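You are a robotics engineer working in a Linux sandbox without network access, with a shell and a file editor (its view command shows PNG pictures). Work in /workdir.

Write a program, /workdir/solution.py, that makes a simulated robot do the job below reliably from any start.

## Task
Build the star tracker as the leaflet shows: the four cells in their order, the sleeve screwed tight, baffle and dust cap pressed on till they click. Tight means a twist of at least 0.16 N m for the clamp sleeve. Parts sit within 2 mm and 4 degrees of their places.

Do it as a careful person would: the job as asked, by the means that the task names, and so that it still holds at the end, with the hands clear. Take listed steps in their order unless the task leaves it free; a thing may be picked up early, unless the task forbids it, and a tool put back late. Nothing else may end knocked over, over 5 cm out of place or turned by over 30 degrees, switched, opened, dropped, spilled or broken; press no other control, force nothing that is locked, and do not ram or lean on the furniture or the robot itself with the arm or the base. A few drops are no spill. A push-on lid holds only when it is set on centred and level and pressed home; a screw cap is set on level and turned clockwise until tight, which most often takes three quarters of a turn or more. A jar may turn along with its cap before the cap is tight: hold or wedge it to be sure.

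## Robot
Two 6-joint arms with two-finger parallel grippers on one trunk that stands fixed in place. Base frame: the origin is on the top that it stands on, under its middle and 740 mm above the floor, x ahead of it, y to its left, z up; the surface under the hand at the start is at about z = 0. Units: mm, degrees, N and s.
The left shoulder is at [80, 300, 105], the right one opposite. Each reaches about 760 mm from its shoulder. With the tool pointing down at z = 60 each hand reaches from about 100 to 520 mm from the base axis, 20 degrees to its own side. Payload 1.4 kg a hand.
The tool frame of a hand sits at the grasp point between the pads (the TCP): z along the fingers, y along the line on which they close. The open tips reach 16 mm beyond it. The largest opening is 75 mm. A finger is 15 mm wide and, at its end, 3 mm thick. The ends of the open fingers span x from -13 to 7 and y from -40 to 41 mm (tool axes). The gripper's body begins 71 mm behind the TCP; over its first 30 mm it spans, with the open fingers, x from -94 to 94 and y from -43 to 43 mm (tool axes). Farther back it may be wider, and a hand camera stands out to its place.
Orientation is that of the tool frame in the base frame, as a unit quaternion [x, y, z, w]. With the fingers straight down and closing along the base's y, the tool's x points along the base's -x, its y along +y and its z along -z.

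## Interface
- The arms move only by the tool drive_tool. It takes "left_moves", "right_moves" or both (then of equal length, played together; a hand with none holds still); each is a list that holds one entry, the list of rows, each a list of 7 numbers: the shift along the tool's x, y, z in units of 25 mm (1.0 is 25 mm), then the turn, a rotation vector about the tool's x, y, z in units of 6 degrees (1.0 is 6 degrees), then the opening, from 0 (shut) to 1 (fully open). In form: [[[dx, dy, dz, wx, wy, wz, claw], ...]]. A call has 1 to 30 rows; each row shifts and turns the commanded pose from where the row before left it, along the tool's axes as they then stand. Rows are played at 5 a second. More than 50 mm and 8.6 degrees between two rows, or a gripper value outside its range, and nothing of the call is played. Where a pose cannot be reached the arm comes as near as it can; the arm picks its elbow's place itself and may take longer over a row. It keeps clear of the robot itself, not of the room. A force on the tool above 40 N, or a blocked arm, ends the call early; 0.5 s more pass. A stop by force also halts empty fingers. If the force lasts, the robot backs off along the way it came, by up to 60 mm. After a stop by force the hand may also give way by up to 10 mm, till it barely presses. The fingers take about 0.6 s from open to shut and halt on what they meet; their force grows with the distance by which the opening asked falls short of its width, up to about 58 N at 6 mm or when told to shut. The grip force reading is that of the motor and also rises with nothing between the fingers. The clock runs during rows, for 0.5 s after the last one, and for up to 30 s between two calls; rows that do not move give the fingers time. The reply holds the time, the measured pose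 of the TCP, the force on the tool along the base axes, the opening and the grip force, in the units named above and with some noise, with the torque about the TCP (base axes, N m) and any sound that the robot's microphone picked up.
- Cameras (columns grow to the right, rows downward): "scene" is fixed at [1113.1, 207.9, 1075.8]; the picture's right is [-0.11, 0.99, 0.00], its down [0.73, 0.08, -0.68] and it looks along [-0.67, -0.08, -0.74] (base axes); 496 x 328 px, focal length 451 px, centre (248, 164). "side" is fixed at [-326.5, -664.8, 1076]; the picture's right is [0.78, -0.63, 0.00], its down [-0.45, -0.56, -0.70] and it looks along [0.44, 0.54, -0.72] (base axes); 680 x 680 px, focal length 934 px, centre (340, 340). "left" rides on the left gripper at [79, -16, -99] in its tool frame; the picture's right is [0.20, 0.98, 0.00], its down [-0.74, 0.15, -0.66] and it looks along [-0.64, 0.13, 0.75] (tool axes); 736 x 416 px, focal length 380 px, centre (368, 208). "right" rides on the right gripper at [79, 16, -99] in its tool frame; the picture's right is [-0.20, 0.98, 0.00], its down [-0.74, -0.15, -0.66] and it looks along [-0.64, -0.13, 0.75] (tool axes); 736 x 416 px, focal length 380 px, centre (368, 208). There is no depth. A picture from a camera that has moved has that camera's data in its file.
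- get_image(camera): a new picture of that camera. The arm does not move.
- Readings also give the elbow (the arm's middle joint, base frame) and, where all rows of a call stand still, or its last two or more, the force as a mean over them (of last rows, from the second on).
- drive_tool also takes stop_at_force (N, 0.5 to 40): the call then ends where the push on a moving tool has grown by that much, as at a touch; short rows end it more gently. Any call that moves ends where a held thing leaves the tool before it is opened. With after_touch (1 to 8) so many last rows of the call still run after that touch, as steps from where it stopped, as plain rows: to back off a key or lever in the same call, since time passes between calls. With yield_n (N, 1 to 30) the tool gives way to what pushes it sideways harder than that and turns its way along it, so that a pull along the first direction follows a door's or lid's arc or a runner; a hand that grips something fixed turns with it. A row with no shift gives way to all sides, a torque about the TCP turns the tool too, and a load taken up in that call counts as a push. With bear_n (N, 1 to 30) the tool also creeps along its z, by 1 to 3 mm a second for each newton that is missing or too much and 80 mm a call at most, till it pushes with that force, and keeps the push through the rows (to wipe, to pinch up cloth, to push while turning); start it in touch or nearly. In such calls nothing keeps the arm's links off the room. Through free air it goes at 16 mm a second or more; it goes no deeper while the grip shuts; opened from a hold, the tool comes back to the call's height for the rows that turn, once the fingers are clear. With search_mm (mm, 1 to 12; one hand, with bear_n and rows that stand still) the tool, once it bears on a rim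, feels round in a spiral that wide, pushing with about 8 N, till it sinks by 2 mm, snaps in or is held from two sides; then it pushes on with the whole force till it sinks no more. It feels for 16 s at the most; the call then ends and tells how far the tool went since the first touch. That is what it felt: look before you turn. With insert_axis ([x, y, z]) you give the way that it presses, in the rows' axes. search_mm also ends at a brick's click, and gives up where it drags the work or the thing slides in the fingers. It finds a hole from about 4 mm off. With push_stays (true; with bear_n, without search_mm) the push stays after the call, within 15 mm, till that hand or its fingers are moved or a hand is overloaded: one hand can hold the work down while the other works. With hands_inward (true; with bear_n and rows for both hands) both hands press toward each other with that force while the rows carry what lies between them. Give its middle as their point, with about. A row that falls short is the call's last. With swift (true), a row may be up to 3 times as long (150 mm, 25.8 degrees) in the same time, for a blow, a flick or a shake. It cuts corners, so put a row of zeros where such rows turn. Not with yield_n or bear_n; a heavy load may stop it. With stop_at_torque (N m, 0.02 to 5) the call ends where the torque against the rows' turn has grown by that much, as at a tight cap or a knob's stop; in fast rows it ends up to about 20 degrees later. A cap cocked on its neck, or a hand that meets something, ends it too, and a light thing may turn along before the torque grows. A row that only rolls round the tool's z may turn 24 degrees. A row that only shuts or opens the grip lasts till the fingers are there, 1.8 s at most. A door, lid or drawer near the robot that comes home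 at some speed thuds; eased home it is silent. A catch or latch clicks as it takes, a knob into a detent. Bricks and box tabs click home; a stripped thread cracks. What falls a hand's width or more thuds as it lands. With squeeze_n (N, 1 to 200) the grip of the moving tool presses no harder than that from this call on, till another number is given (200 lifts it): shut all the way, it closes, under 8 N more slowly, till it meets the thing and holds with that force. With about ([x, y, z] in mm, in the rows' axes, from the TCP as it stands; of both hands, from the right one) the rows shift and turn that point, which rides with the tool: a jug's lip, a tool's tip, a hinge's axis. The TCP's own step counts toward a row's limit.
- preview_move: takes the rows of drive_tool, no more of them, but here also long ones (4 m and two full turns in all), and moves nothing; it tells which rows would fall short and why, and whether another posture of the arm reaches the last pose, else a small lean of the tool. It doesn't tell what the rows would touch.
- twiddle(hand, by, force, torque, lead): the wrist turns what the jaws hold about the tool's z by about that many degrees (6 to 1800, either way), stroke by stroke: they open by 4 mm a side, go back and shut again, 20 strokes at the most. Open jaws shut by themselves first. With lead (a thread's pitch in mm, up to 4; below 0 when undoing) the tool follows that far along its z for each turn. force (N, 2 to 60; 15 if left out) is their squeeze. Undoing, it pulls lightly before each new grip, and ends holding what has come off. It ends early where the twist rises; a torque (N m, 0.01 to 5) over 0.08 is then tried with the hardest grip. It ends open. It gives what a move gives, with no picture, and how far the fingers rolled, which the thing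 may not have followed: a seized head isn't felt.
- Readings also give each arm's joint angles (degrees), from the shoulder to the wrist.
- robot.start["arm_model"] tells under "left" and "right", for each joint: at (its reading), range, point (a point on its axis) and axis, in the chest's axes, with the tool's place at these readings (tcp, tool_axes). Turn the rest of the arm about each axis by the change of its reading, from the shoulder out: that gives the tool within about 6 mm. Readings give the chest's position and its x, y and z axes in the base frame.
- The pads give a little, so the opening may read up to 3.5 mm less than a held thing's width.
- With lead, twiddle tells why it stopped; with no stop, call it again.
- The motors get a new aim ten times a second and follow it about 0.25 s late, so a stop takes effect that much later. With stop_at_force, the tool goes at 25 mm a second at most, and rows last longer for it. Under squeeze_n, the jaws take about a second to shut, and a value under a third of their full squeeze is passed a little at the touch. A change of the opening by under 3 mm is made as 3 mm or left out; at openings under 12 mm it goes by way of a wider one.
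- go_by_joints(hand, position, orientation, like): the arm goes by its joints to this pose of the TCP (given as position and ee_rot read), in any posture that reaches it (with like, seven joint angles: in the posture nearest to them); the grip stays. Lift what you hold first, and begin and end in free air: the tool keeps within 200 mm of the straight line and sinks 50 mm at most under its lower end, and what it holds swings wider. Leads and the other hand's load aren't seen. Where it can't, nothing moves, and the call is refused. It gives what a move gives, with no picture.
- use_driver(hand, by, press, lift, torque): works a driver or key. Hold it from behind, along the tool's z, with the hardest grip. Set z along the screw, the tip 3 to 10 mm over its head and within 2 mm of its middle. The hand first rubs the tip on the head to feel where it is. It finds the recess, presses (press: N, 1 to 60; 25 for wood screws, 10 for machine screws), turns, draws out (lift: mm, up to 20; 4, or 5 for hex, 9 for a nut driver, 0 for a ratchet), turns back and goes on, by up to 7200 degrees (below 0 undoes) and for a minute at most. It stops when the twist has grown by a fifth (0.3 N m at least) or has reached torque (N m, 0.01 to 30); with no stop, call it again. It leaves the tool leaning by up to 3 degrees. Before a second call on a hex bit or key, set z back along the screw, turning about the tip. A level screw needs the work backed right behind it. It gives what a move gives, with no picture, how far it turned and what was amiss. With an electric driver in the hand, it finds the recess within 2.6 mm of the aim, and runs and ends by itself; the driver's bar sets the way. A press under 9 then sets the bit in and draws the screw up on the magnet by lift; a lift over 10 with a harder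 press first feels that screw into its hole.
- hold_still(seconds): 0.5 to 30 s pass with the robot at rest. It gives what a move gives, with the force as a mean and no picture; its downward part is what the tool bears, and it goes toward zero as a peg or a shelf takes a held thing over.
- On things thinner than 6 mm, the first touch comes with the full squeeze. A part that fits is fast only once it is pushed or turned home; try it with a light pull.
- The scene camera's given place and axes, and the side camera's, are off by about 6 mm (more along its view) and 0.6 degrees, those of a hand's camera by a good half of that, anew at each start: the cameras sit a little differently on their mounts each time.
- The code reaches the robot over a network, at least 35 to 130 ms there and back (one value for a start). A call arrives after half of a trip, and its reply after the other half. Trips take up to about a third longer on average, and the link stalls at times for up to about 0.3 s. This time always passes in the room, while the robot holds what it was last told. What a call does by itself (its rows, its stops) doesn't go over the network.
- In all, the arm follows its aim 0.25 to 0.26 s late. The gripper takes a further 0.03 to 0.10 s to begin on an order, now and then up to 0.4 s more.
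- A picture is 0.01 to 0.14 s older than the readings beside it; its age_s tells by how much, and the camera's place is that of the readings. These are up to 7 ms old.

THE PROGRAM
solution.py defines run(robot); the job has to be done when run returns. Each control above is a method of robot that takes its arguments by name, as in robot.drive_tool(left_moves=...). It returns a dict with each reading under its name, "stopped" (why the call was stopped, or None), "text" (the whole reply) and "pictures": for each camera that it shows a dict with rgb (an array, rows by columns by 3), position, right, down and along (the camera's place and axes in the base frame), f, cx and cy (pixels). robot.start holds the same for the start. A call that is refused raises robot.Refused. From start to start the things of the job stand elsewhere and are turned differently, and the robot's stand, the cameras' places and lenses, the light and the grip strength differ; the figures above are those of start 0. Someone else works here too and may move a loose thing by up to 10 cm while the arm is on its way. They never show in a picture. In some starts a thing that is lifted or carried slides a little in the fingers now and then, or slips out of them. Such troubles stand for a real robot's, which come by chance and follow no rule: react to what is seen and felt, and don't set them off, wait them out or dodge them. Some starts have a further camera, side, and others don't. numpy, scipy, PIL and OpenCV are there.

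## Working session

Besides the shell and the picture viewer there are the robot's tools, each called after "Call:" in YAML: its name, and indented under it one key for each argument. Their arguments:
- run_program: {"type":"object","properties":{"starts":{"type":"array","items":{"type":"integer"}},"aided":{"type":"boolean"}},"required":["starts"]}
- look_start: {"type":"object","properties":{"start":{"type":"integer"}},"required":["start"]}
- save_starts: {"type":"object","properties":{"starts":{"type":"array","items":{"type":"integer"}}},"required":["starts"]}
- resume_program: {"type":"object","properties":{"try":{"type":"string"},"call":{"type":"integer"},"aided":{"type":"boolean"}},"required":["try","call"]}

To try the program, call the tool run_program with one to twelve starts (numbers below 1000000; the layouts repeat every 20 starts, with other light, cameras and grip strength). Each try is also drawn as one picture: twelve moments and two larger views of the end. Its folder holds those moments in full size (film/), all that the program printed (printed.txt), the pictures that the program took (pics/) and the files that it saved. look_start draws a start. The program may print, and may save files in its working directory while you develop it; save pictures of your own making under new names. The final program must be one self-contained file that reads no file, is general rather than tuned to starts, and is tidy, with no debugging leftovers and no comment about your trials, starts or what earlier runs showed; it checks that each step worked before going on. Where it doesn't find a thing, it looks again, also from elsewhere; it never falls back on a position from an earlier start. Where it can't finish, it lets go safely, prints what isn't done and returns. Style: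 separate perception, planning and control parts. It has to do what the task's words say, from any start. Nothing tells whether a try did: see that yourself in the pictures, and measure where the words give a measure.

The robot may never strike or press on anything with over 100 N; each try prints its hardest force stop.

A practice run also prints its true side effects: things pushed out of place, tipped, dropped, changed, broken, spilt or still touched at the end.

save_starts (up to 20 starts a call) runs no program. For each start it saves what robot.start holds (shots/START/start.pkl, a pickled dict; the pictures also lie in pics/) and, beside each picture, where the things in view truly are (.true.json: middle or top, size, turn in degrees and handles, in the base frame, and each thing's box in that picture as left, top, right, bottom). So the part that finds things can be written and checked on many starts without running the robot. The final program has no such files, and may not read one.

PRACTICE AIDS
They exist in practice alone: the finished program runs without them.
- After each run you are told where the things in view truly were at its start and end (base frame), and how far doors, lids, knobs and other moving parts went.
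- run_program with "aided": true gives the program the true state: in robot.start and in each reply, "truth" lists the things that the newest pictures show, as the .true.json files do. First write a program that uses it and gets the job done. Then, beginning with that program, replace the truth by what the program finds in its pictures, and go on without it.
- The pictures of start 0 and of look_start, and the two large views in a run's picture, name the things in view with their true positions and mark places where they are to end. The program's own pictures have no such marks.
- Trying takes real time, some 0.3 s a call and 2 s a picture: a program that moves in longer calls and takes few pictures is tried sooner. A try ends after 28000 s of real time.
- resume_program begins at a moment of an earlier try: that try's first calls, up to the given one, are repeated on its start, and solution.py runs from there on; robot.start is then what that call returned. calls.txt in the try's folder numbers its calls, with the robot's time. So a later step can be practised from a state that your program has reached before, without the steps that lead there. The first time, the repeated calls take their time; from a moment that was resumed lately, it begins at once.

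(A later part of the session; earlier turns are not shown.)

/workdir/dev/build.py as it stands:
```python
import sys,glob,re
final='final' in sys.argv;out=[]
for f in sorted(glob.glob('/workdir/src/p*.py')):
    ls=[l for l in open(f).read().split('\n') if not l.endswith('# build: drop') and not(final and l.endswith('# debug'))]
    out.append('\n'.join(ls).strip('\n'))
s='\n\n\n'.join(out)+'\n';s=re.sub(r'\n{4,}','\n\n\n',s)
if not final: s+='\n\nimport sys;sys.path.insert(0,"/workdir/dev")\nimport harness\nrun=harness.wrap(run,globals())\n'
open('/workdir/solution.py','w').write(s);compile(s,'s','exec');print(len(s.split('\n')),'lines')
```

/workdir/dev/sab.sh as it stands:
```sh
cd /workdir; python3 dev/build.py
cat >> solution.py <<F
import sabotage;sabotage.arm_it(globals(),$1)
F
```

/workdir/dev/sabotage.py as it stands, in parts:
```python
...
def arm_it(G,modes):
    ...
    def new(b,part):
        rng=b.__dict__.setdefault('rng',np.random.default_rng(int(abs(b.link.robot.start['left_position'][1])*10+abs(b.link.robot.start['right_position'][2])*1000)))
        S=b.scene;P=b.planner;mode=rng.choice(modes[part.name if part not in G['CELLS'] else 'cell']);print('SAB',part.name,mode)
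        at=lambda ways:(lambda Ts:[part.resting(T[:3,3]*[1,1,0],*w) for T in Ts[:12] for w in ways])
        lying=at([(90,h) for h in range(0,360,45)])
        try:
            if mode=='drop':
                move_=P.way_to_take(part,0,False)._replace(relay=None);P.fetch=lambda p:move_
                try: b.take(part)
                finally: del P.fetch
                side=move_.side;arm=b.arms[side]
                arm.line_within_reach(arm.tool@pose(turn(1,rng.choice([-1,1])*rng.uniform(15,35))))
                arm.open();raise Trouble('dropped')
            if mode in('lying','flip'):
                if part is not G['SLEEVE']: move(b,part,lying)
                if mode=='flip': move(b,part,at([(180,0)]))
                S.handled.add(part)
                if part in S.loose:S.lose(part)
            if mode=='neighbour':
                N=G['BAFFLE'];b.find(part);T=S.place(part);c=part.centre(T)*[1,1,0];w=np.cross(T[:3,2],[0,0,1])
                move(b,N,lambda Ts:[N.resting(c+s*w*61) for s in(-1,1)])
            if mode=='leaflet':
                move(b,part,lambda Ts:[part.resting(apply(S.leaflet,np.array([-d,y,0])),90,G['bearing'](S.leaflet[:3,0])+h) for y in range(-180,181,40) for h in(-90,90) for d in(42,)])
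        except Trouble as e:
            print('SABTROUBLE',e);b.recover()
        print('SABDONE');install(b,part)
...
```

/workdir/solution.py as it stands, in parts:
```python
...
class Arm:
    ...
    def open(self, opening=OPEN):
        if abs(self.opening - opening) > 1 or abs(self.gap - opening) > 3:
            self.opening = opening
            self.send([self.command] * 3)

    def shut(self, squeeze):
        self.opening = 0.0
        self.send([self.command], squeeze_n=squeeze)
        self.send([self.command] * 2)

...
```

```bash
cd /workdir; cat src/p5_control.py; cat src/p0_head.py
```

```text
from p4_plan import *  # build: drop


# ======================================================================================
# Control
# ======================================================================================

class Link:
    """The robot, with its latest readings and the number of catches that it has heard take and not pop out again."""

    def __init__(self, robot):
        self.robot, self.readings, self.clicks = robot, robot.start, 0

    def call(self, control, **arguments):
        try:
            reply = getattr(self.robot, control)(**arguments)
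        except self.robot.Refused as refusal:
            raise Trouble(str(refusal))
        if "left_position" in reply:
            self.readings = reply
        heard = str(reply.get("heard"))
        self.clicks += ("snap" in heard or "click" in heard) - ("pop" in heard)
        return reply

    def tool(self, side):
        return pose(Rotation.from_quat(self.readings[side + "_ee_rot"]).as_matrix(), self.readings[side + "_position"])

    def mount(self, side):
        """The camera's nominal pose on the tool; to be asked before the first move."""
        picture = self.robot.start["pictures"][side]
        axes = Rotation.from_matrix(np.array([picture[k] for k in ("right", "down", "along")]).T)
        return inv(self.tool(side)) @ pose(axes.as_matrix(), picture["position"])


class Arm:
    """Moves one arm. Its joints stick: each stops short of its command by a lag that is learnt as it goes."""

    PLAY = np.array([0.12, 0.03, 0.03, 0.04, 0.12, 0.05])
    LAGS = {1: np.array([0.5, 1.0, 1.05, 1.4, 1.15, 0.9]), -1: -np.array([0.5, 1.35, 1.2, 1.4, 1.15, 0.75])}
    STIFFNESS = np.array([80, 80, 80, 10, 10, 10.0])

    def __init__(self, link, side, calibration):
        self.link, self.side, self.calibration = link, side, calibration
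        self.kinematics = calibration.kinematics[side]
        self.command = self.came_from = self.motors
        self.opening = OPEN
        self.lags, self.ways = dict(self.LAGS), np.zeros(6)
        self.blocked = []

    def reading(self, name):
        return self.link.readings[f"{self.side}_{name}"]

    @property
    def motors(self):
        """The joints' readings, made finer by the reading of the tool's pose."""
        mirror = 1 if self.side == "left" else -1
        q = (np.delete(self.reading("joint angles"), 2) - [0, 0, 0, 0, 90, 0]) * [-mirror, 1, 1, 1, mirror, -mirror]
        system = np.vstack([self.kinematics.jacobian(q), 1.5 * np.eye(6)])
        miss = offset(self.link.tool(self.side), self.kinematics.forward(q))
        return q + np.linalg.lstsq(system, np.r_[miss, np.zeros(6)], rcond=None)[0]

    @property
    def q(self):
        """The joints stay behind their motors by the play of the gears."""
        motors = self.motors
        return np.clip(self.came_from, motors - self.PLAY, motors + self.PLAY)

    @property
    def tool(self):
        return self.calibration.tool(self.side, self.q)

    @property
    def gap(self):
        return self.reading("finger_gap")

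    def send(self, commands, **options):
        """Plays joint commands as rows."""
        commands = np.clip(commands, Kinematics.LIMITS[:, 0], Kinematics.LIMITS[:, 1])
        if np.isnan(commands).any():
            raise Trouble("a pose is out of reach")
        rows, self.came_from = [], self.q
        for command in commands:
            for count in range(1, 200):
                poses = self.kinematics.forward(np.linspace(self.command, command, count + 1))
                steps = to_twist(inv(poses[:-1]) @ poses[1:])
                if norm(steps[:, :3], axis=1).max() < 40 and norm(steps[:, 3:], axis=1).max() < 8:
                    break
            rows += np.c_[steps[:, :3] / 25, steps[:, 3:] / 6, np.full(count, self.opening / OPEN)].tolist()
            self.command = command
        for first in range(0, len(rows), 30):
            reply = self.link.call("drive_tool", **{self.side + "_moves": [rows[first:first + 30]]}, **options)
            if reply["stopped"] or "out of reach" in reply["text"]:
                print("STOP", reply["stopped"], [l for l in reply["text"].split("\n") if "out of reach" in l])  # debug
                if not reply["stopped"]:
                    self.blocked.append(self.motors)
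                self.take_over(reset=not reply["stopped"])
                raise Trouble(reply["stopped"] or "a pose is out of reach")

    def take_over(self, reset):
        """Goes on from where the arm stands."""
        self.command, self.ways = self.motors, np.zeros(6)
        if reset:
            T = self.kinematics.forward(self.command)
            self.link.call("go_by_joints", hand=self.side, position=T[:3, 3].tolist(),
                           orientation=Rotation.from_matrix(T[:3, :3]).as_quat().tolist())

    def lag(self, ways, otherwise):
        return np.select([ways > 0, ways < 0], [self.lags[1], self.lags[-1]], otherwise)

    def note(self, before, ways, learn):
        self.ways, self.came_from = np.where(ways != 0, ways, self.ways), before
        q = self.q
        for way, usual in self.LAGS.items():
            seen = np.clip(self.command - q, usual - 1, usual + 1)
            moving = learn & (ways == way) & ((q - before) * way > 0.2)
            self.lags[way] = self.lags[way] + 0.6 * moving * (seen - self.lags[way])

    def follow(self, waypoints, free=True):
        """Goes through joint waypoints and comes to rest; `free` tells that it touches nothing."""
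        if np.isnan(waypoints).any():
            raise Trouble("a pose is out of reach")
        at = before = self.q
        lag, ways, commands = self.command - at, np.zeros(6), []
        for q in waypoints:
            moving = np.abs(q - at) > 0.2
            before = np.where(moving & (np.sign(q - at) != ways), at, before)
            ways, at = np.where(moving, np.sign(q - at), ways), np.where(moving, q, at)
            commands.append(at + self.lag(ways, lag))
        self.send(commands + commands[-1:] * 2)
        self.note(before, ways, free)

    def line(self, goal, step=10.0, free=True):
        self.follow(self.calibration.joints(self.side, between(self.tool, goal, step)), free)

    def line_within_reach(self, goal):
        """Goes along the line toward the goal as far as the joints allow."""
        waypoints = self.calibration.joints(self.side, between(self.tool, goal))
        reachable = np.cumprod(self.kinematics.margin(waypoints) > 0).sum()
        if reachable:
            self.follow(waypoints[:reachable])

    def nudge(self, step, free):
        before, ways = self.q, np.sign(step)
        lag = self.command - before
        turning = (ways != 0) & (ways != self.ways)
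        self.send([self.command + step + 0.9 * turning * (self.lag(ways, lag) - lag)] * 3)
        self.note(before, ways, free)

    def trim(self, goal, point, tolerances, tries, free=True):
        """Brings a point of the tool to where the goal pose has it, with as few joints as will do.

        tolerances: sideways, height, tilt and heading
        """
        weights = 1 / np.array(tolerances, float)[[0, 0, 1, 2, 2, 3]]
        for _ in range(tries):
            miss = offset(goal @ pose(p=point), self.tool @ pose(p=point)) * weights
            if max(norm(miss[:2]), abs(miss[2]), norm(miss[3:5]), abs(miss[5])) < 1:
                break
            J = weights[:, None] * (carried(self.tool[:3, :3] @ point) @ self.kinematics.jacobian(self.q))
            options = []
            for chosen in (np.arange(1, 64)[:, None] >> np.arange(6) & 1).astype(bool):
                step = np.zeros(6)
                step[chosen] = np.linalg.lstsq(J[:, chosen], miss, rcond=None)[0]
                scatter = np.where(np.sign(step) == self.ways, 0.08, 0.16) * chosen * norm(J, axis=0)
                options.append((norm(miss - J @ step) ** 2 + norm(scatter) ** 2, step))
            self.nudge(min(options, key=lambda option: option[0])[1], free)

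    def open(self, opening=OPEN):
        if abs(self.opening - opening) > 1 or abs(self.gap - opening) > 3:
            self.opening = opening
            self.send([self.command] * 3)

    def shut(self, squeeze):
        self.opening = 0.0
        self.send([self.command], squeeze_n=squeeze)
        self.send([self.command] * 2)

    def push_down(self, command, force):
        """Leans on what is under the hand, from the command that just touches it."""
        torques = self.kinematics.jacobian(self.q)[2] * -force * np.degrees(1e-3)
        self.send([command + np.degrees(torques / self.STIFFNESS)] * 3)
"""Builds the star tracker on its jig.

The file has five parts: geometry and arm model, models of the things, perception, planning,
and control with the task on top. Lengths are in mm, angles in degrees, forces in N.
"""
from collections import namedtuple
from contextlib import suppress

import cv2
import numpy as np
from scipy.spatial.distance import cdist
from scipy.spatial.transform import Rotation

inv = np.linalg.inv
norm = np.linalg.norm


class Trouble(Exception):
    """A step did not work; the caller may look again and repeat it."""


# ======================================================================================
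# Geometry and arm model
# ======================================================================================

UP = np.array([0.0, 0.0, 1.0])
TOOL_DOWN = np.diag([-1.0, 1.0, -1.0])


def turn(axis, degrees):
    """Rotation about the axis 0, 1 or 2; takes arrays of angles too."""
    a = np.radians(np.asarray(degrees, float))
    i, j = (axis + 1) % 3, (axis + 2) % 3
    R = np.zeros(a.shape + (3, 3))
    R[..., axis, axis] = 1
    R[..., i, i] = R[..., j, j] = np.cos(a)
    R[..., j, i] = np.sin(a)
    R[..., i, j] = -np.sin(a)
    return R


def pose(R=np.eye(3), p=(0, 0, 0)):
    R, p = np.asarray(R, float), np.asarray(p, float)
    T = np.zeros(np.broadcast_shapes(R.shape[:-2], p.shape[:-1]) + (4, 4))
    T[..., :3, :3], T[..., :3, 3], T[..., 3, 3] = R, p, 1
    return T


def apply(T, points):
    return points @ T[:3, :3].T + T[:3, 3]


def shifted(T, by):
    return pose(T[..., :3, :3], T[..., :3, 3] + by)


def from_twist(x):
    """Pose from a shift and a rotation vector."""
    return pose(Rotation.from_rotvec(np.array(x[3:], float), degrees=True).as_matrix(), x[:3])


def to_twist(T):
    turned = Rotation.from_matrix(T[..., :3, :3]).as_rotvec(degrees=True)
    return np.concatenate([T[..., :3, 3], turned], -1)


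def between(A, B, step=10.0):
    """Poses along the straight line from A to B, without A."""
    x = to_twist(inv(A) @ B)
    n = int(max(1, np.ceil(norm(x[:3]) / step), np.ceil(norm(x[3:]) * 3 / step)))
    return np.array([A @ from_twist(x * i / n) for i in range(1, n + 1)])


def tool_pose(p, heading, tilt=0.0):
    """Fingers down, closing level; a positive tilt points them toward the heading."""
    return pose(turn(2, heading) @ turn(1, -np.asarray(tilt, float)) @ TOOL_DOWN, p)


def bearing(v):
    return np.degrees(np.arctan2(v[..., 1], v[..., 0]))


def angle_between(a, b):
    return np.degrees(np.arctan2(norm(np.cross(a, b)), np.dot(a, b)))


def upright_turn(axis, to=UP):
    """The least rotation that brings the axis onto `to`."""
    w = np.cross(axis, to)
    return from_twist(np.r_[0, 0, 0, w / max(norm(w), 1e-9) * angle_between(axis, to)])[:3, :3]


class Kinematics:
    """One arm. Its joints are: bearing, shoulder, elbow, wrist pitch, wrist yaw and roll."""

    # The ranges end short of the straight elbow and the locked wrist, where small moves need great turns of the joints.
    LIMITS = np.array([[-145, 145], [-88, 118], [36, 175], [-85, 85], [-82, 82], [-118, 118]], float)

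    def __init__(self, model, chest):
        point = np.array(model["point"]) + chest
        at = model["at"]
        self.foot = np.r_[point[0, :2], 0.0]
        self.shoulder = np.array([norm(point[1, :2] - point[0, :2]), 0, point[1, 2]])
        self.upper = norm(point[3] - point[1])
        fore = point[4] - point[3]
        self.fore = norm(fore)
        self.fore_bend = angle_between(fore, UP) - at[1] - at[3]
        yaw_axis = np.array(model["axis"][5])
        self.wrist = norm(np.cross(point[4] - point[5], yaw_axis))
        centre = point[5] + yaw_axis * (yaw_axis @ (point[4] - point[5]))
        self.hand = np.array(model["tool_axes"]) @ (np.array(model["tcp"]) + chest - centre) * [1, 0, 1]

    def chain(self, q):
        """The places of shoulder, elbow, pitch joint and yaw joint, and the tool's pose."""
        q = np.asarray(q, float)
        plane = turn(2, q[..., 0])
        pitch = q[..., 1] + q[..., 2] + q[..., 3]
        places = [self.foot + plane @ self.shoulder]
        for length, lean in ((self.upper, q[..., 1]),
                             (self.fore, q[..., 1] + q[..., 2] + self.fore_bend),
                             (self.wrist, pitch)):
            places.append(places[-1] + length * (plane @ turn(1, lean))[..., 2])
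        R = plane @ turn(1, pitch - 180) @ turn(0, q[..., 4]) @ TOOL_DOWN @ turn(2, q[..., 5])
        return places, pose(R, places[-1] + R @ self.hand)

    def forward(self, q):
        return self.chain(q)[1]

    def inverse(self, T):
        """Joints for tool poses, whatever their limits; NaN where out of reach."""
        centre = T[..., :3, 3] - T[..., :3, :3] @ self.hand - self.foot
        azimuth = bearing(centre)
        R = turn(2, -azimuth) @ T[..., :3, :3]
        yaw = np.degrees(np.arcsin(np.clip(R[..., 1, 2], -1, 1)))
        pitch = np.degrees(np.arctan2(R[..., 0, 2], R[..., 2, 2])) % 360
        rest = np.swapaxes(turn(1, pitch - 180) @ turn(0, yaw) @ TOOL_DOWN, -1, -2) @ R
        out = norm(centre[..., :2], axis=-1) - self.shoulder[0] - self.wrist * np.sin(np.radians(pitch))
        high = centre[..., 2] - self.shoulder[2] - self.wrist * np.cos(np.radians(pitch))
        with np.errstate(invalid="ignore"):
            bend = np.arccos((out ** 2 + high ** 2 - self.upper ** 2 - self.fore ** 2)
                             / (2 * self.upper * self.fore))
        lean = np.degrees(np.arctan2(out, high) - np.arctan2(self.fore * np.sin(bend),
                                                             self.upper + self.fore * np.cos(bend)))
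        elbow = np.degrees(bend) - self.fore_bend
        return np.stack([azimuth, lean, elbow, pitch - lean - elbow, yaw, bearing(rest[..., 0])], -1)

    def jacobian(self, q):
        """Shift (mm) and turn (degrees) of the tool in the base frame for a degree of each joint."""
        T, moved = self.forward(q), self.forward(q + 0.01 * np.eye(6))
        return to_twist(pose(moved[:, :3, :3] @ T[:3, :3].T, moved[:, :3, 3] - T[:3, 3])).T / 0.01

    def margin(self, q):
        """Degrees left to the nearest end of a joint; very low where out of reach."""
        left = np.minimum(q - self.LIMITS[:, 0], self.LIMITS[:, 1] - q).min(-1)
        return np.nan_to_num(left, nan=-999.0)
```

```bash
cd /workdir; cat src/p4_plan.py
```

```text
from p3_scene import *  # build: drop


# ======================================================================================
# Planning
# ======================================================================================

OPEN = 75.0
OTHER = {"left": "right", "right": "left"}
STAND_OFF, LIFT, HOVER = 60.0, 45.0, 22.0

# Postures of the left arm: the hand's bearing, distance and height from its foot, its heading and tilt.
DRAWN_IN, PARK = (0, 210, 160, 0, 10), (35, 200, 160, 35, 8)
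SURVEY = [(40, 200, 155, -55, 3), (15, 180, 155, 15, 6), (-30, 180, 155, -30, 6), (-70, 180, 155, -70, 6),
          (-40, 270, 190, -60, 22)]
FURTHER_LOOKS = [(-60, 250, 150, -120, 10), (-70, 310, 150, -70, 5), (-40, 260, 150, 20, 5),
                 (-5, 260, 150, 60, 5), (0, 200, 150, 65, 20), (15, 220, 150, 90, 20)]

# Balls that cover a finger (x, distance outward from its pad, z, radius) and the rest of the hand.
FINGER_BALLS = np.array([(6, 1, 15, 1), (-6, 1, 14, 1), (4, 3, -12, 4), (-27, 2, -12, 3), (-50, 2, -36, 3),
                         (0, 9, -35, 8), (-25, 8, -38, 8), (-5, 13, -58, 12), (-35, 13, -58, 12),
                         (-70, 8, -55, 9), (-86, 12, -62, 10)], float)
TIPS = [0, 1, len(FINGER_BALLS), len(FINGER_BALLS) + 1]
HAND_BALLS = np.array([(-15, -27, -85, 18), (-15, 0, -85, 18), (-15, 27, -85, 18), (-73, -25, -85, 20),
                       (-73, 25, -85, 20), (-44, -25, -88, 20), (-44, 25, -88, 20), (-44, 0, -120, 38),
                       (-44, 0, -166, 40), (15, 5, -115, 14), (48, 10, -115, 14), (83, 17, -105, 26)], float)


def backed(T, distance):
    return T @ pose(p=(0, 0, -distance))


def spins(step=15):
    return pose(turn(2, np.arange(0, 360, step)))


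def carry_along(G, part, old, new):
    """The tool pose G, taken along with a round part from its old pose to the new one."""
    R = upright_turn(old[:3, 2], new[:3, 2])
    return pose(R, part.centre(new) - R @ part.centre(old)) @ G


def grasps(part):
    """Tool poses in the part's frame that close across its axis, at various angles to it."""
    poses = []
    for foot, hold, least, most in part.bands:
        depth = min(hold - foot, 16)
        contact = np.array([1.3 - 0.47 * depth, 0, 15.5 - depth])
        for angle in np.arange(-175, 176, 7):
            if least <= abs(angle) <= most:
                G = tool_pose((0, 0, hold), 0, angle) @ pose(p=-contact)
                tips = apply(G, np.array([Hand.TIP, Hand.TIP_BACK]))[:, 2]
                rise = max(0, foot - tips.min()) if abs(angle) < 115 else min(0, part.height - 5 - tips.max())
                poses.append(shifted(G, UP * rise))
    return np.array(poses)


def tilt_of(G):
    return np.degrees(np.arctan2(-G[..., 2, 0], -G[..., 2, 2]))


# Which arm takes which part at what tool pose; `relay` is a pose on the table at which to set it down again.
Fetch = namedtuple("Fetch", "part side pose opening relay")


class Room:
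    """The obstacles for one arm; `leeway` is how far the fingertips may edge in beside one."""

    def __init__(self, scene, other_arm, but=None, on_stack=False):
        self.balls, self.leeway = other_arm, 0
        self.cylinders = [(np.eye(4), *tube[1:4]) for tube in MAST.tubes]
        feet = [pose(p=scene.calibration.foot(side)) for side in OTHER]
        self.cylinders += [(foot, 48, 0, 100) for foot in feet]
        self.cylinders += [(scene.place(part), part.radius, 0, part.height)
                           for part in scene.loose if part is not but]
        self.cylinders += [(pose(p=place * [1, 1, 0]), part.radius, 0, part.height)
                           for part, place in scene.last_place.items() if part in scene.missing()]
        self.boxes = [(foot, (-42, -112, 0), (42, 112, 62)) for foot in feet]
        if not scene.jig:
            self.boxes.append((np.eye(4), (0, -600, 0), (600, 600, 65)))
        else:
            jig = scene.calibration.jig()
            self.boxes += [(jig, *box[:2]) for box in JIG.boxes[:4]]
            if not on_stack:
                self.cylinders.append((jig, 33 if SLEEVE in scene.built else 28, 0, 2 * scene.stack().middle[2] + 3))
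        if scene.leaflet is not None:
            half = LEAFLET_WIDTH / 2 + 10
            self.boxes.append((scene.leaflet @ pose(turn(1, LEAFLET_LEAN)), (-5, -half, 0), (150, half, LEAFLET_SLOPE)))
        else:
            self.boxes.append((pose(turn(1, LEAFLET_LEAN), (490, 0, 0)), (0, -500, 0), (150, 500, LEAFLET_SLOPE)))

    def distance(self, points):
        flat = points.reshape(-1, 3)
        nearest = (cdist(flat, self.balls[:, :3]) - self.balls[:, 3]).min(1)
        for T, radius, foot, top in self.cylinders:
            x, y, z = T[:3, :3].T @ (flat - T[:3, 3]).T
            out, beyond = np.hypot(x, y) - radius, np.maximum(foot - z, z - top)
            nearest = np.minimum(nearest, np.where((out > 0) & (beyond > 0), np.hypot(out, beyond),
                                                   np.maximum(out, beyond)))
        for T, low, high in self.boxes:
            local = T[:3, :3].T @ (flat - T[:3, 3]).T
            beyond = np.maximum(np.c_[list(low)] - local, local - np.c_[list(high)])
            nearest = np.minimum(nearest, norm(np.maximum(beyond, 0), axis=0) + np.minimum(beyond.max(0), 0))
        return nearest.reshape(points.shape[:-1])


class Planner:
    """Chooses arms, grasps and routes. It counts on the idle arm being parked.

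    It shuns the postures in `blocked`, and its choices are the more varied the greater `whim` is.
    """

    def __init__(self, scene, blocked):
        self.scene, self.calibration, self.blocked = scene, scene.calibration, blocked
        self.random = np.random.default_rng(0)
        self.whim = 0.0

    def posture(self, side, view):
        azimuth, distance, height, heading, tilt = view
        arm, mirror = self.calibration.kinematics[side], 1 if side == "left" else -1
        return arm.inverse(tool_pose(arm.foot + turn(2, mirror * azimuth) @ (distance, 0, height),
                                     mirror * heading, tilt))

    def body(self, side, q, gap=OPEN, load=None):
        """Centres and radii of balls over the arm, those of hand and load first, and how many these are."""
        fingers = FINGER_BALLS + [0, gap / 2, 0, 0]
        balls = [fingers, fingers * [1, -1, 1, 1], HAND_BALLS * [1, self.calibration.hands[side].near, 1, 1]]
        if load:
            part, grip = load
            rims = [turn(2, a) @ (part.radius, 0, z) for a in range(0, 360, 45) for z in (2, part.height - 2)]
            balls.append(np.c_[apply(grip, np.array(rims)), np.full(len(rims), 2)])
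        balls = np.vstack(balls)
        (shoulder, elbow, pitch, yaw), T = self.calibration.chain(side, q)
        motor = yaw + 55 * (turn(2, q[..., 0]) @ turn(1, q[..., 1:4].sum(-1) - 90))[..., 2]
        arm = [motor, pitch, (2 * pitch + elbow) / 3, (pitch + 2 * elbow) / 3, elbow]
        hand = balls[:, :3] @ np.swapaxes(T[..., :3, :3], -1, -2) + T[..., None, :3, 3]
        upper = [(2 * elbow + shoulder) / 3, (elbow + 2 * shoulder) / 3, shoulder]
        return (np.concatenate([hand, np.stack(arm + upper, -2)], -2),
                np.r_[balls[:, 3], 35, 40, 40, 40, 50, 42, 42, 55], len(balls))

    def room(self, side, but=None, on_stack=False):
        centres, radii, _ = self.body(OTHER[side], self.posture(OTHER[side], PARK))
        return Room(self.scene, np.c_[centres, radii + 20 * (radii > 39)][radii > 8], but, on_stack)

    def clearance(self, side, q, room, gap=OPEN, load=None):
        """Room left around the arm, and between each ball and the table."""
        centres, radii, hand = self.body(side, q, gap, load)
        own = norm(centres[..., :hand, None, :] - centres[..., None, -3:, :], axis=-1) - radii[-3:]
        free = room.distance(centres[..., :-3, :]) - radii[:-3] + room.leeway / 2
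        free[..., TIPS] += room.leeway / 2
        return (np.minimum(free.min(-1), (own.min(-1) - radii[:hand]).min(-1)),
                centres[..., :-3, 2] - radii[:-3])

    def strain(self, side, poses, room, gap=OPEN):
        """How awkward each series of tool poses is; infinite where it can't be done."""
        q = self.calibration.joints(side, poses)
        margin = self.calibration.kinematics[side].margin(q).min(-1)
        cost = np.full(margin.shape, np.inf)
        fit = (margin > 4) & (poses[..., 2, 3].min(-1) > 0)
        if fit.any():
            q = q[fit]
            free, height = self.clearance(side, q, room, gap)
            free, low = free.min(-1), height.min((-1, -2))
            height[..., TIPS] += 14
            height = height.min((-1, -2))
            cost[fit] = (np.maximum(16 - margin[fit], 0) ** 2 / 15 + np.maximum(24 - free, 0) ** 2 / 15
                         + np.maximum(18 - height, 0) ** 2 / 15 + np.abs(q[:, 0, 4:]) @ (0.03, 0.015)
                         + np.where((free > 3) & (low > 3), 0, np.inf) + self.whim * self.random.random(len(q)))
            for blocked in self.blocked[side]:
                cost[fit] += 40 * np.exp(-(norm(q - blocked, axis=-1).min(-1) / 35) ** 2)
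        return cost

    @staticmethod
    def least(cost, G):
        """For each grasp, the least cost over its spins, and the tool pose that has it."""
        best = np.arange(len(cost)), cost.argmin(1)
        return cost[best], G[best]

    def at_rest(self, side, T, grips, room, gap=OPEN):
        """Taking up or setting down a part at T with each of these grasps."""
        level = pose(turn(2, bearing(T[:3, 2])) @ turn(1, angle_between(T[:3, 2], UP)), T[:3, 3])
        G = level @ spins() @ grips[:, None]
        slope = np.degrees(np.arcsin(np.abs(G[..., 2, 1]).clip(0, 1)))
        cost, sensible = np.full(slope.shape, np.inf), (slope < 20) & (G[..., 2, 2] < -0.4)
        series = G[sensible]
        series = np.stack([series, backed(series, STAND_OFF / 2), backed(series, STAND_OFF),
                           shifted(series, UP * LIFT)], 1)
        cost[sensible] = self.strain(side, series, room, gap) + 0.3 * slope[sensible]
        return self.least(cost, G)

    def at_seat(self, side, part, grips):
        """Setting a part on the stack with each of these grasps; the camera is to see the stack under it."""
        G = shifted(self.calibration.jig(), UP * part.seat) @ spins() @ grips[:, None]
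        series = np.stack([G, shifted(G, UP * (part.rim - part.seat + HOVER)), backed(G, STAND_OFF)], 2)
        cameras = grips @ self.calibration.hands[side].mount
        toward = cameras[:, :3, 3] * [1, 1, 0]
        under = 22 * toward / norm(toward, axis=1, keepdims=True) - 28 * UP - cameras[:, :3, 3]
        _, down, along = np.einsum("nij,ni->jn", cameras[:, :3, :3], under)
        cost = (np.maximum(0.15 * (10 - tilt_of(grips)), 0.04 * (tilt_of(grips) - 10))
                + 150 * np.maximum(-down / along - 0.54, 0))
        return self.least(self.strain(side, series, self.room(side, part, True)) + cost[:, None], G)

    def free_spots(self, part, lying):
        """Poses in which the part could be set down, clear of all else: upright, or also on its side."""
        x, y = (v.ravel() for v in np.meshgrid(np.arange(170, 420, 35), np.arange(-380, 381, 40)))
        spots = np.c_[x, y, 0 * x]
        spots = spots[self.room("left", part).distance(spots + 7 * UP) > part.height / 2 + 55]
        spots = spots[self.random.permutation(len(spots))[:25]]
        return [T for spot in spots for T in part.restings(spot, (0, 90) if lying else (0,), 30)]

    def taking(self, side, part, grips, leeway):
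        """Costs, tool poses and openings for each grasp; where room is short, it opens less or grips higher."""
        T, narrow = self.scene.place(part), min(OPEN, 2 * part.radius + 12)
        room = self.room(side, part, self.scene.over_stack(part.centre(T)))
        room.leeway = leeway
        options = [(*self.at_rest(side, T, shifted(grips, UP * higher), room, gap), gap, extra)
                   for gap, higher, extra in ((OPEN, 0, 0), (narrow, 0, 4), (OPEN, 3.5, 4), (narrow, 3.5, 8))]
        costs = np.array([cost + extra for cost, _, _, extra in options])
        return costs.min(0), [(options[k][1][i], options[k][2]) for i, k in enumerate(costs.argmin(0))]

    def way_to_take(self, part, leeway, aside):
        """A Fetch or None; it has a relay if the part is to be put aside, or gets a much better grasp by one."""
        grips = grasps(part)
        ways = {side: self.taking(side, part, grips, leeway) for side in OTHER}
        take = {side: ways[side][0] for side in OTHER}
        seat = {side: self.at_seat(side, part, grips)[0] for side in OTHER}

        def cheapest(first, second):
            return min(((first[side] + second[side]).min(), side, (first[side] + second[side]).argmin())
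                       for side in OTHER)

        best, relay = (np.inf, None, None) if aside else cheapest(take, seat), None
        print("fetch", part.name, best, leeway)  # debug
        if best[0] > min(map(min, take.values())) + min(map(min, seat.values())) + 22:
            rooms = {side: self.room(side, part) for side in OTHER}
            for T in self.free_spots(part, self.scene.place(part)[2, 2] < 0.9):
                there = {side: self.at_rest(side, T, grips, rooms[side])[0] for side in OTHER}
                cost, side, index = cheapest(take, there)
                cost += cheapest(there, seat)[0] + 18
                if cost < best[0]:
                    best, relay = (cost, side, index), T
            print("   relay", best, relay is not None and to_twist(relay))  # debug
        cost, side, index = best
        if np.isfinite(cost): print("   angle", round(tilt_of(grips[index])), ways[side][1][index][1], self.calibration.joints(side, ways[side][1][index][0]))  # debug
        return Fetch(part, side, *ways[side][1][index], relay) if np.isfinite(cost) else None

    def fetch(self, part):
        """How to take a loose part or, if it is hemmed in, the one that is in the way; None if neither works."""
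        for leeway in (0, 12):
            for thing in [part, *self.scene.neighbours(part)]:
                if fetch := self.way_to_take(thing, leeway, thing is not part):
                    return fetch

    def seat(self, side, part, grip):
        """The tool pose that seats a held part, or None."""
        cost, G = self.at_seat(side, part, inv(grip)[None])
        return G[0] if np.isfinite(cost[0]) else None

    def set_down(self, side, part, grip, wish=None):
        """The tool pose that sets a held part on the table, as wished if that can be done."""
        room = self.room(side, part)
        for spots in ([wish] * (wish is not None), self.free_spots(part, part is SLEEVE), self.free_spots(part, True)):
            options = [self.at_rest(side, T, inv(grip)[None], room) for T in spots]
            cost, G = min(options, key=lambda option: option[0][0], default=([np.inf], None))
            if np.isfinite(cost[0]):
                return G[0]
        raise Trouble(f"no place to set the {part.name} down")

    def best_of(self, poses, costs, rooms):
        """The arm and the index of the least awkward series of poses."""
        cost, side, index = min((cost.min(), side, cost.argmin()) for side in OTHER
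                                for cost in [self.strain(side, poses, rooms[side]) + costs(side)])
        print("best_of", side, cost, self.calibration.joints(side, poses[index, 0]))  # debug
        if not np.isfinite(cost):
            raise Trouble("no arm gets there")
        return side, index

    def on_axis(self, part, sweep):
        """The arm and the grasp, in the part's frame, for work on the top part; it may turn `sweep` either way."""
        grips = grasps(part)
        grips = (spins(10)[:, None] @ grips[np.abs(tilt_of(grips) - 27) < 22]).reshape(-1, 4, 4)
        T = shifted(self.calibration.jig(), UP * part.seat)
        G = T @ pose(turn(2, np.array([sweep, 0, -sweep]))) @ grips[:, None]
        series = np.concatenate([G, backed(G, STAND_OFF)[:, ::2]], 1)

        def costs(side):
            away = T[:3, 3] - self.calibration.kinematics[side].foot
            askew = (bearing(-G[:, 1, :3, 0]) - bearing(away) + 180) % 360 - 180
            return 0.1 * (tilt_of(grips) - grips[:, 2, 3]) + 0.05 * np.abs(askew) + 0.01 * norm(away[:2])

        side, index = self.best_of(series, costs, {side: self.room(side, part, True) for side in OTHER})
        return side, grips[index]

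    def lookout(self, point, avoid):
        """An arm and a tool pose whose camera looks at the point from a heading unlike those to avoid."""
        heading, tilt = (v.ravel() for v in np.meshgrid(np.arange(-180, 180, 15), (-5, 5, 15, 25, 40)))
        poses = tool_pose(point, heading, tilt) @ pose(p=(50, 0, -105))
        alike = sum(np.maximum(60 - np.abs((heading - h + 180) % 360 - 180), 0) for h in avoid)

        def costs(side):
            return alike + 0.2 * np.abs(tilt) + 0.02 * norm(point - self.calibration.foot(side))

        side, index = self.best_of(poses[:, None], costs, {side: self.room(side) for side in OTHER})
        return side, poses[index], heading[index]

    def hemmed_in(self, side, q):
        return self.clearance(side, q, self.room(side))[0] < 14 or self.calibration.tool(side, q)[2, 3] < 45

    def route(self, side, start, goal, gap, load):
        """Joint waypoints between the two that keep a margin from all things, or as much as the ends allow."""
        room, arm = self.room(side), self.calibration.kinematics[side]
        reach = np.array([5.0, 5.0, 4.5, 3.0, 3.0, 1.5])

        def free(q):
            around, height = self.clearance(side, q, room, gap, load)
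            return np.minimum(around, height.min(-1))

        def length(vias):
            return norm(np.diff([start, *vias, goal], axis=0) * reach, axis=1).sum()

        def slack(vias):
            ends = [start, *vias, goal]
            q = np.vstack([np.linspace(a, b, 2 + int(norm((b - a) * reach) / 15)) for a, b in zip(ends, ends[1:])])
            gone = np.r_[0, np.cumsum(norm(np.diff(q, axis=0) * reach, axis=1))]
            there = free(q)
            need = np.minimum(np.minimum(there[0] + 0.15 * gone, there[-1] + 0.15 * (gone[-1] - gone)) - 3, 25)
            return (there - need).min()

        def via(share, scatter):
            raised = self.random.uniform(0, 2) * scatter * np.array([0, -1, -0.3, 0.3, 0, 0])
            q = start + share * (goal - start) + raised + self.random.normal(0, scatter / 2, 6)
            return q.clip(arm.LIMITS[:, 0] + 6, arm.LIMITS[:, 1] - 6)

        best = slack([]), []
        for scatter in (8, 16, 30):
            if best[0] >= 0:
                break
            options = [[via(self.random.random(), scatter)] for _ in range(40)]
            options += [[via(self.random.uniform(0, 0.3), scatter), via(self.random.uniform(0.7, 1), scatter)]
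                        for _ in range(120)]
            for vias in sorted(options, key=length):
                best = max(best, (slack(vias), vias), key=lambda option: option[0])
                if best[0] >= 0:
                    break
        if best[1] or best[0] < 0: print("route", side, round(best[0], 1), len(best[1]), round(length(best[1])), round(length([])))  # debug
        if best[0] < -8:
            raise Trouble("no free way")
        return best[1]
```

```bash
cd /workdir; python3 - <<'E'
p='dev/sabotage.py';s=open(p).read()
s=s.replace("""            if mode in('lying','flip'):""","""            if mode=='toss':
                go=b.go
                def tossing(side,q):
                    if side not in S.held: return go(side,q)
                    del b.go;arm=b.arms[side];share=rng.uniform(0.0,0.75);print('SABTOSS',round(share,2))
                    go(side,arm.q+share*(q-arm.q));arm.open();arm.shut(40);go(side,q)
                b.go=tossing
            if mode in('lying','flip'):""")
open(p,'w').write(s)
E
bash dev/sab.sh "{'cell':['drop','flip','toss','none','none'],'clamp sleeve':['none','toss'],'light baffle':['none','none','toss'],'dust cap':['none','none','toss']}"; tail -5 solution.py; cat dev/harness.py
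```

```text
2061 lines

import sys;sys.path.insert(0,"/workdir/dev")
import harness
run=harness.wrap(run,globals())
import sabotage;sabotage.arm_it(globals(),{'cell':['drop','flip','toss','none','none'],'clamp sleeve':['none','toss'],'light baffle':['none','none','toss'],'dust cap':['none','none','toss']})
import sys,pickle,traceback,time,numpy as np,cv2,copy
np.set_printoptions(suppress=True,linewidth=200,precision=1)
class Log:
    def __init__(s,robot): s._r=robot;s.start=robot.start;s.Refused=robot.Refused;s.log=[('start',{},robot.start)];s.npic=0;s.b=None;s.prev={}
    def __getattr__(s,n):
        f=getattr(s._r,n)
        def g(**k):
            r=f(**k);c=dict(r,tag=str(len(s.log)))
            if n=='get_image':
                print(f'  pic {s.npic} call {len(s.log)} {k["camera"]}');s.npic+=1
                b=s.b;sc=b.scene
                c['state']=dict(white={a:h.white for a,h in b.calibration.hands.items()},x=b.calibration.state.copy(),P=b.calibration.covariance.copy(),mount={a:h.mount for a,h in b.calibration.hands.items()},loose={p.name:v.pose for p,v in sc.loose.items()},held={a:(p.name,g) for a,(p,g) in sc.held.items()},built=[p.name for p in sc.built],fallen=[p.name for p in sc.handled],rests=[p.name for p,v in sc.loose.items() if v.on_table],taken=sc.slid_to,jig=sc.jig and sc.jig.pose,leaflet=sc.leaflet)
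                cur={t['name']:t for t in r.get('truth') or []}
                for nm,t in cur.items():
                    v=(tuple(t['centre']),t['tilt'])
                    if nm in s.prev and s.prev[nm]!=v: print('     TRUE',nm,t['centre'],'tilt',t['tilt'],'z',t['foot_top_z'])
                    s.prev[nm]=v
            if r.get('heard'):print('  HEARD',r['heard'],'call',len(s.log))
            s.log.append((n,k,c));return r
        return g
def wrap(run,G):
    def go(robot):
        out=sys.stdout;sys.stdout=open('out.txt','w',buffering=1);R=Log(robot);B=G['Builder'];init=B.__init__;t0=time.process_time()
        def new(s,r): init(s,r);R.b=s
        B.__init__=new
        try: run(R)
        except Exception: traceback.print_exc(file=sys.stdout);print('EXC',traceback.format_exc()[-300:],file=out)
        finally:
            print('END',R.b.link.readings['t'],'calls',len(R.log),'pics',R.npic,'cpu',round(time.process_time()-t0));pickle.dump(R.log,open('log.pkl','wb'))
            txt=open('out.txt').read().split('\n');print(*[l[:90] for l in txt if l.startswith(('Stopped','END'))][-6:],sep='\n',file=out)
    return go
```

Call:
run_program:
  starts: [86,88,95,102,103,104,105,107]
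  aided: true

```text
start 86: the program ran to its end; ended at 1541 s after 468 calls; force stops 0; side effects: none; picture: runs/035_start86/film.png
truly, at the start (base frame, mm): filter cell middle [141.0, -480.0, 9.0], turned -4.0 degrees; thick lens cell middle [366.0, -64.0, 13.0], turned -47.0 degrees; aperture cell middle [225.0, 1.0, 8.0], turned 100.0 degrees; thin lens cell middle [376.0, -287.0, 10.0], turned 91.0 degrees; clamp sleeve middle [466.0, 105.0, 28.0], turned -42.0 degrees; light baffle middle [180.0, -337.0, 28.0], turned -23.0 degrees; dust cap middle [165.0, -121.0, 12.0], turned 30.0 degrees; leaflet middle [586.0, -269.0, 133.0], turned -76.0 degrees
truly, at the end (base frame, mm): filter cell middle [280.0, -180.0, 66.0], turned -17.0 degrees; thick lens cell middle [280.0, -180.0, 82.0], turned 153.0 degrees; aperture cell middle [279.0, -180.0, 97.0], turned 69.0 degrees; thin lens cell middle [279.0, -180.0, 110.0], turned 122.0 degrees; clamp sleeve middle [93.0, 169.0, 28.0], turned -67.0 degrees; light baffle middle [180.0, -337.0, 28.0], turned -23.0 degrees; dust cap middle [157.0, -124.0, 12.0], turned 33.0 degrees; leaflet middle [586.0, -269.0, 133.0], turned -76.0 degrees
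Stopped: the clamp sleeve could not be fitted. Not fitted: clamp sleeve, light baffle, dus
END 1540.6 calls 469 pics 160 cpu 796

start 88: the program ran to its end; ended at 976 s after 554 calls; force stops 0; side effects: none; picture: runs/035_start88/film.png
truly, at the start (base frame, mm): filter cell middle [157.0, -86.0, 9.0], turned -26.0 degrees; thick lens cell middle [305.0, 164.0, 13.0], turned 146.0 degrees; aperture cell middle [67.0, 104.0, 8.0], turned 106.0 degrees; thin lens cell middle [227.0, 153.0, 10.0], turned 166.0 degrees; clamp sleeve middle [437.0, -13.0, 28.0], turned 167.0 degrees; light baffle middle [342.0, -121.0, 28.0], turned -145.0 degrees; dust cap middle [254.0, 371.0, 12.0], turned -12.0 degrees; leaflet middle [608.0, -14.0, 133.0], turned -91.0 degrees
truly, at the end (base frame, mm): filter cell middle [280.0, 20.0, 66.0], turned 64.0 degrees; thick lens cell middle [280.0, 20.0, 82.0], turned 95.0 degrees; aperture cell middle [279.0, 20.0, 97.0], turned 105.0 degrees; thin lens cell middle [280.0, 20.0, 110.0], turned -160.0 degrees; clamp sleeve middle [280.0, 20.0, 92.0], turned -94.0 degrees; light baffle middle [280.0, 20.0, 153.0], turned -109.0 degrees; dust cap middle [280.0, 20.0, 186.0], turned -117.0 degrees
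END 975.9 calls 555 pics 102 cpu 259

start 95: the program ran to its end; ended at 1512 s after 767 calls; force stops 0; side effects: none; picture: runs/035_start95/film.png
truly, at the start (base frame, mm): filter cell middle [147.0, -199.0, 9.0], turned 100.0 degrees; thick lens cell middle [91.0, 148.0, 13.0], turned -178.0 degrees; aperture cell middle [363.0, -90.0, 8.0], turned 156.0 degrees; thin lens cell middle [107.0, -13.0, 10.0], turned -39.0 degrees; clamp sleeve middle [352.0, 128.0, 28.0], turned -134.0 degrees; light baffle middle [292.0, -177.0, 28.0], turned 97.0 degrees; dust cap middle [245.0, 209.0, 12.0], turned -106.0 degrees; leaflet middle [560.0, -132.0, 133.0], turned -90.0 degrees
truly, at the end (base frame, mm): filter cell middle [230.0, -30.0, 66.0], turned 160.0 degrees; thick lens cell middle [230.0, -29.0, 82.0], turned -28.0 degrees; aperture cell middle [230.0, -29.0, 97.0], turned -126.0 degrees; thin lens cell middle [230.0, -29.0, 110.0], turned -40.0 degrees; clamp sleeve middle [230.0, -30.0, 92.0], turned 102.0 degrees; light baffle middle [230.0, -30.0, 153.0], turned 84.0 degrees; dust cap middle [230.0, -30.0, 186.0], turned -120.0 degrees
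END 1511.8 calls 768 pics 165 cpu 527

start 102: the program ran to its end; ended at 984 s after 596 calls; force stops 0; side effects: none; picture: runs/035_start102/film.png
truly, at the start (base frame, mm): filter cell middle [198.0, -377.0, 9.0], turned 132.0 degrees; thick lens cell middle [334.0, -50.0, 13.0], turned -149.0 degrees; aperture cell middle [320.0, 243.0, 8.0], turned 34.0 degrees; thin lens cell middle [103.0, 0.0, 10.0], turned -148.0 degrees; clamp sleeve middle [330.0, 118.0, 28.0], turned 32.0 degrees; light baffle middle [80.0, -95.0, 28.0], turned 88.0 degrees; dust cap middle [164.0, 181.0, 12.0], turned 54.0 degrees; leaflet middle [519.0, -22.0, 133.0], turned -90.0 degrees
truly, at the end (base frame, mm): filter cell middle [230.0, -30.0, 66.0], turned -95.0 degrees; thick lens cell middle [230.0, -31.0, 82.0], turned -162.0 degrees; aperture cell middle [230.0, -31.0, 97.0], turned -129.0 degrees; thin lens cell middle [229.0, -31.0, 110.0], turned -52.0 degrees; clamp sleeve middle [230.0, -30.0, 92.0], turned -28.0 degrees; light baffle middle [230.0, -30.0, 153.0], turned 12.0 degrees; dust cap middle [230.0, -30.0, 186.0], turned 86.0 degrees; sensor housing middle [-10.0, 780.0, 35.0], turned -90.0 degrees
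END 984.3 calls 597 pics 118 cpu 130

start 103: the program ran to its end; ended at 1048 s after 577 calls; force stops 0; side effects: none; picture: runs/035_start103/film.png
truly, at the start (base frame, mm): filter cell middle [241.0, -510.0, 9.0], turned 177.0 degrees; thick lens cell middle [157.0, -246.0, 13.0], turned 174.0 degrees; aperture cell middle [391.0, -129.0, 8.0], turned -106.0 degrees; thin lens cell middle [344.0, -262.0, 10.0], turned -167.0 degrees; clamp sleeve middle [190.0, -64.0, 28.0], turned -118.0 degrees; light baffle middle [374.0, -467.0, 28.0], turned -73.0 degrees; dust cap middle [178.0, 80.0, 12.0], turned 131.0 degrees; leaflet middle [541.0, -68.0, 133.0], turned -91.0 degrees
truly, at the end (base frame, mm): filter cell middle [280.0, -130.0, 66.0], turned -106.0 degrees; thick lens cell middle [279.0, -130.0, 82.0], turned -5.0 degrees; aperture cell middle [279.0, -130.0, 97.0], turned -28.0 degrees; thin lens cell middle [279.0, -130.0, 110.0], turned -138.0 degrees; clamp sleeve middle [280.0, -130.0, 92.0], turned 2.0 degrees; light baffle middle [280.0, -130.0, 153.0], turned -92.0 degrees; dust cap middle [280.0, -130.0, 186.0], turned 85.0 degrees
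END 1047.5 calls 578 pics 113 cpu 315

start 104: the program ran to its end; ended at 384 s after 220 calls; force stops 0; side effects: st rear is still touched; picture: runs/035_start104/film.png
truly, at the start (base frame, mm): filter cell middle [287.0, -300.0, 9.0], turned -137.0 degrees; thick lens cell middle [172.0, -283.0, 13.0], turned 168.0 degrees; aperture cell middle [151.0, 29.0, 8.0], turned 69.0 degrees; thin lens cell middle [403.0, -332.0, 10.0], turned -78.0 degrees; clamp sleeve middle [244.0, -76.0, 28.0], turned -163.0 degrees; light baffle middle [383.0, -35.0, 28.0], turned 42.0 degrees; dust cap middle [402.0, 135.0, 12.0], turned -125.0 degrees; leaflet middle [593.0, -273.0, 133.0], turned -81.0 degrees
truly, at the end (base frame, mm): filter cell middle [280.0, -180.0, 66.0], turned -39.0 degrees; thick lens cell middle [409.0, 302.0, 97.0], turned -79.0 degrees; aperture cell middle [151.0, 29.0, 8.0], turned 69.0 degrees; thin lens cell middle [403.0, -332.0, 10.0], turned -78.0 degrees; clamp sleeve middle [244.0, -76.0, 28.0], turned -163.0 degrees; light baffle middle [383.0, -35.0, 28.0], turned 42.0 degrees; dust cap middle [402.0, 135.0, 12.0], turned -125.0 degrees; leaflet middle [593.0, -273.0, 133.0], turned -81.0 degrees
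Stopped: the thick lens cell could not be fitted. Not fitted: thick lens cell, aperture ce
END 383.6 calls 221 pics 74 cpu 104

start 105: the program ran to its end; ended at 931 s after 559 calls; force stops 0; side effects: none; picture: runs/035_start105/film.png
truly, at the start (base frame, mm): filter cell middle [232.0, 66.0, 9.0], turned -146.0 degrees; thick lens cell middle [95.0, 33.0, 13.0], turned -174.0 degrees; aperture cell middle [413.0, 22.0, 8.0], turned -99.0 degrees; thin lens cell middle [410.0, -115.0, 10.0], turned 25.0 degrees; clamp sleeve middle [134.0, -146.0, 28.0], turned 53.0 degrees; light baffle middle [349.0, -211.0, 28.0], turned 63.0 degrees; dust cap middle [220.0, 192.0, 12.0], turned 80.0 degrees; leaflet middle [598.0, 35.0, 133.0], turned -100.0 degrees
truly, at the end (base frame, mm): filter cell middle [280.0, -80.0, 66.0], turned -173.0 degrees; thick lens cell middle [280.0, -80.0, 82.0], turned 167.0 degrees; aperture cell middle [279.0, -80.0, 97.0], turned -114.0 degrees; thin lens cell middle [280.0, -81.0, 110.0], turned 55.0 degrees; clamp sleeve middle [280.0, -80.0, 92.0], turned 154.0 degrees; light baffle middle [280.0, -80.0, 153.0], turned 92.0 degrees; dust cap middle [280.0, -80.0, 186.0], turned 49.0 degrees; sensor housing middle [40.0, 730.0, 35.0], turned -90.0 degrees
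END 930.8 calls 560 pics 104 cpu 142

start 107: the program ran to its end; ended at 851 s after 504 calls; force stops 0; side effects: none; picture: runs/035_start107/film.png
truly, at the start (base frame, mm): filter cell middle [152.0, -207.0, 9.0], turned 8.0 degrees; thick lens cell middle [392.0, -14.0, 13.0], turned -130.0 degrees; aperture cell middle [425.0, -163.0, 8.0], turned -67.0 degrees; thin lens cell middle [232.0, -302.0, 10.0], turned 123.0 degrees; clamp sleeve middle [273.0, -49.0, 28.0], turned 158.0 degrees; light baffle middle [411.0, -330.0, 28.0], turned -54.0 degrees; dust cap middle [222.0, 118.0, 12.0], turned 149.0 degrees; leaflet middle [596.0, -205.0, 133.0], turned -98.0 degrees
truly, at the end (base frame, mm): filter cell middle [280.0, -180.0, 66.0], turned -8.0 degrees; thick lens cell middle [280.0, -179.0, 82.0], turned -147.0 degrees; thin lens cell middle [280.0, -180.0, 110.0], turned -147.0 degrees; clamp sleeve middle [280.0, -180.0, 92.0], turned 97.0 degrees; light baffle middle [280.0, -180.0, 153.0], turned -14.0 degrees; dust cap middle [280.0, -180.0, 186.0], turned 153.0 degrees; sensor housing middle [40.0, 630.0, 35.0], turned -90.0 degrees; leaflet middle [596.0, -205.0, 133.0], turned -98.0 degrees
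END 851.4 calls 505 pics 96 cpu 197
```

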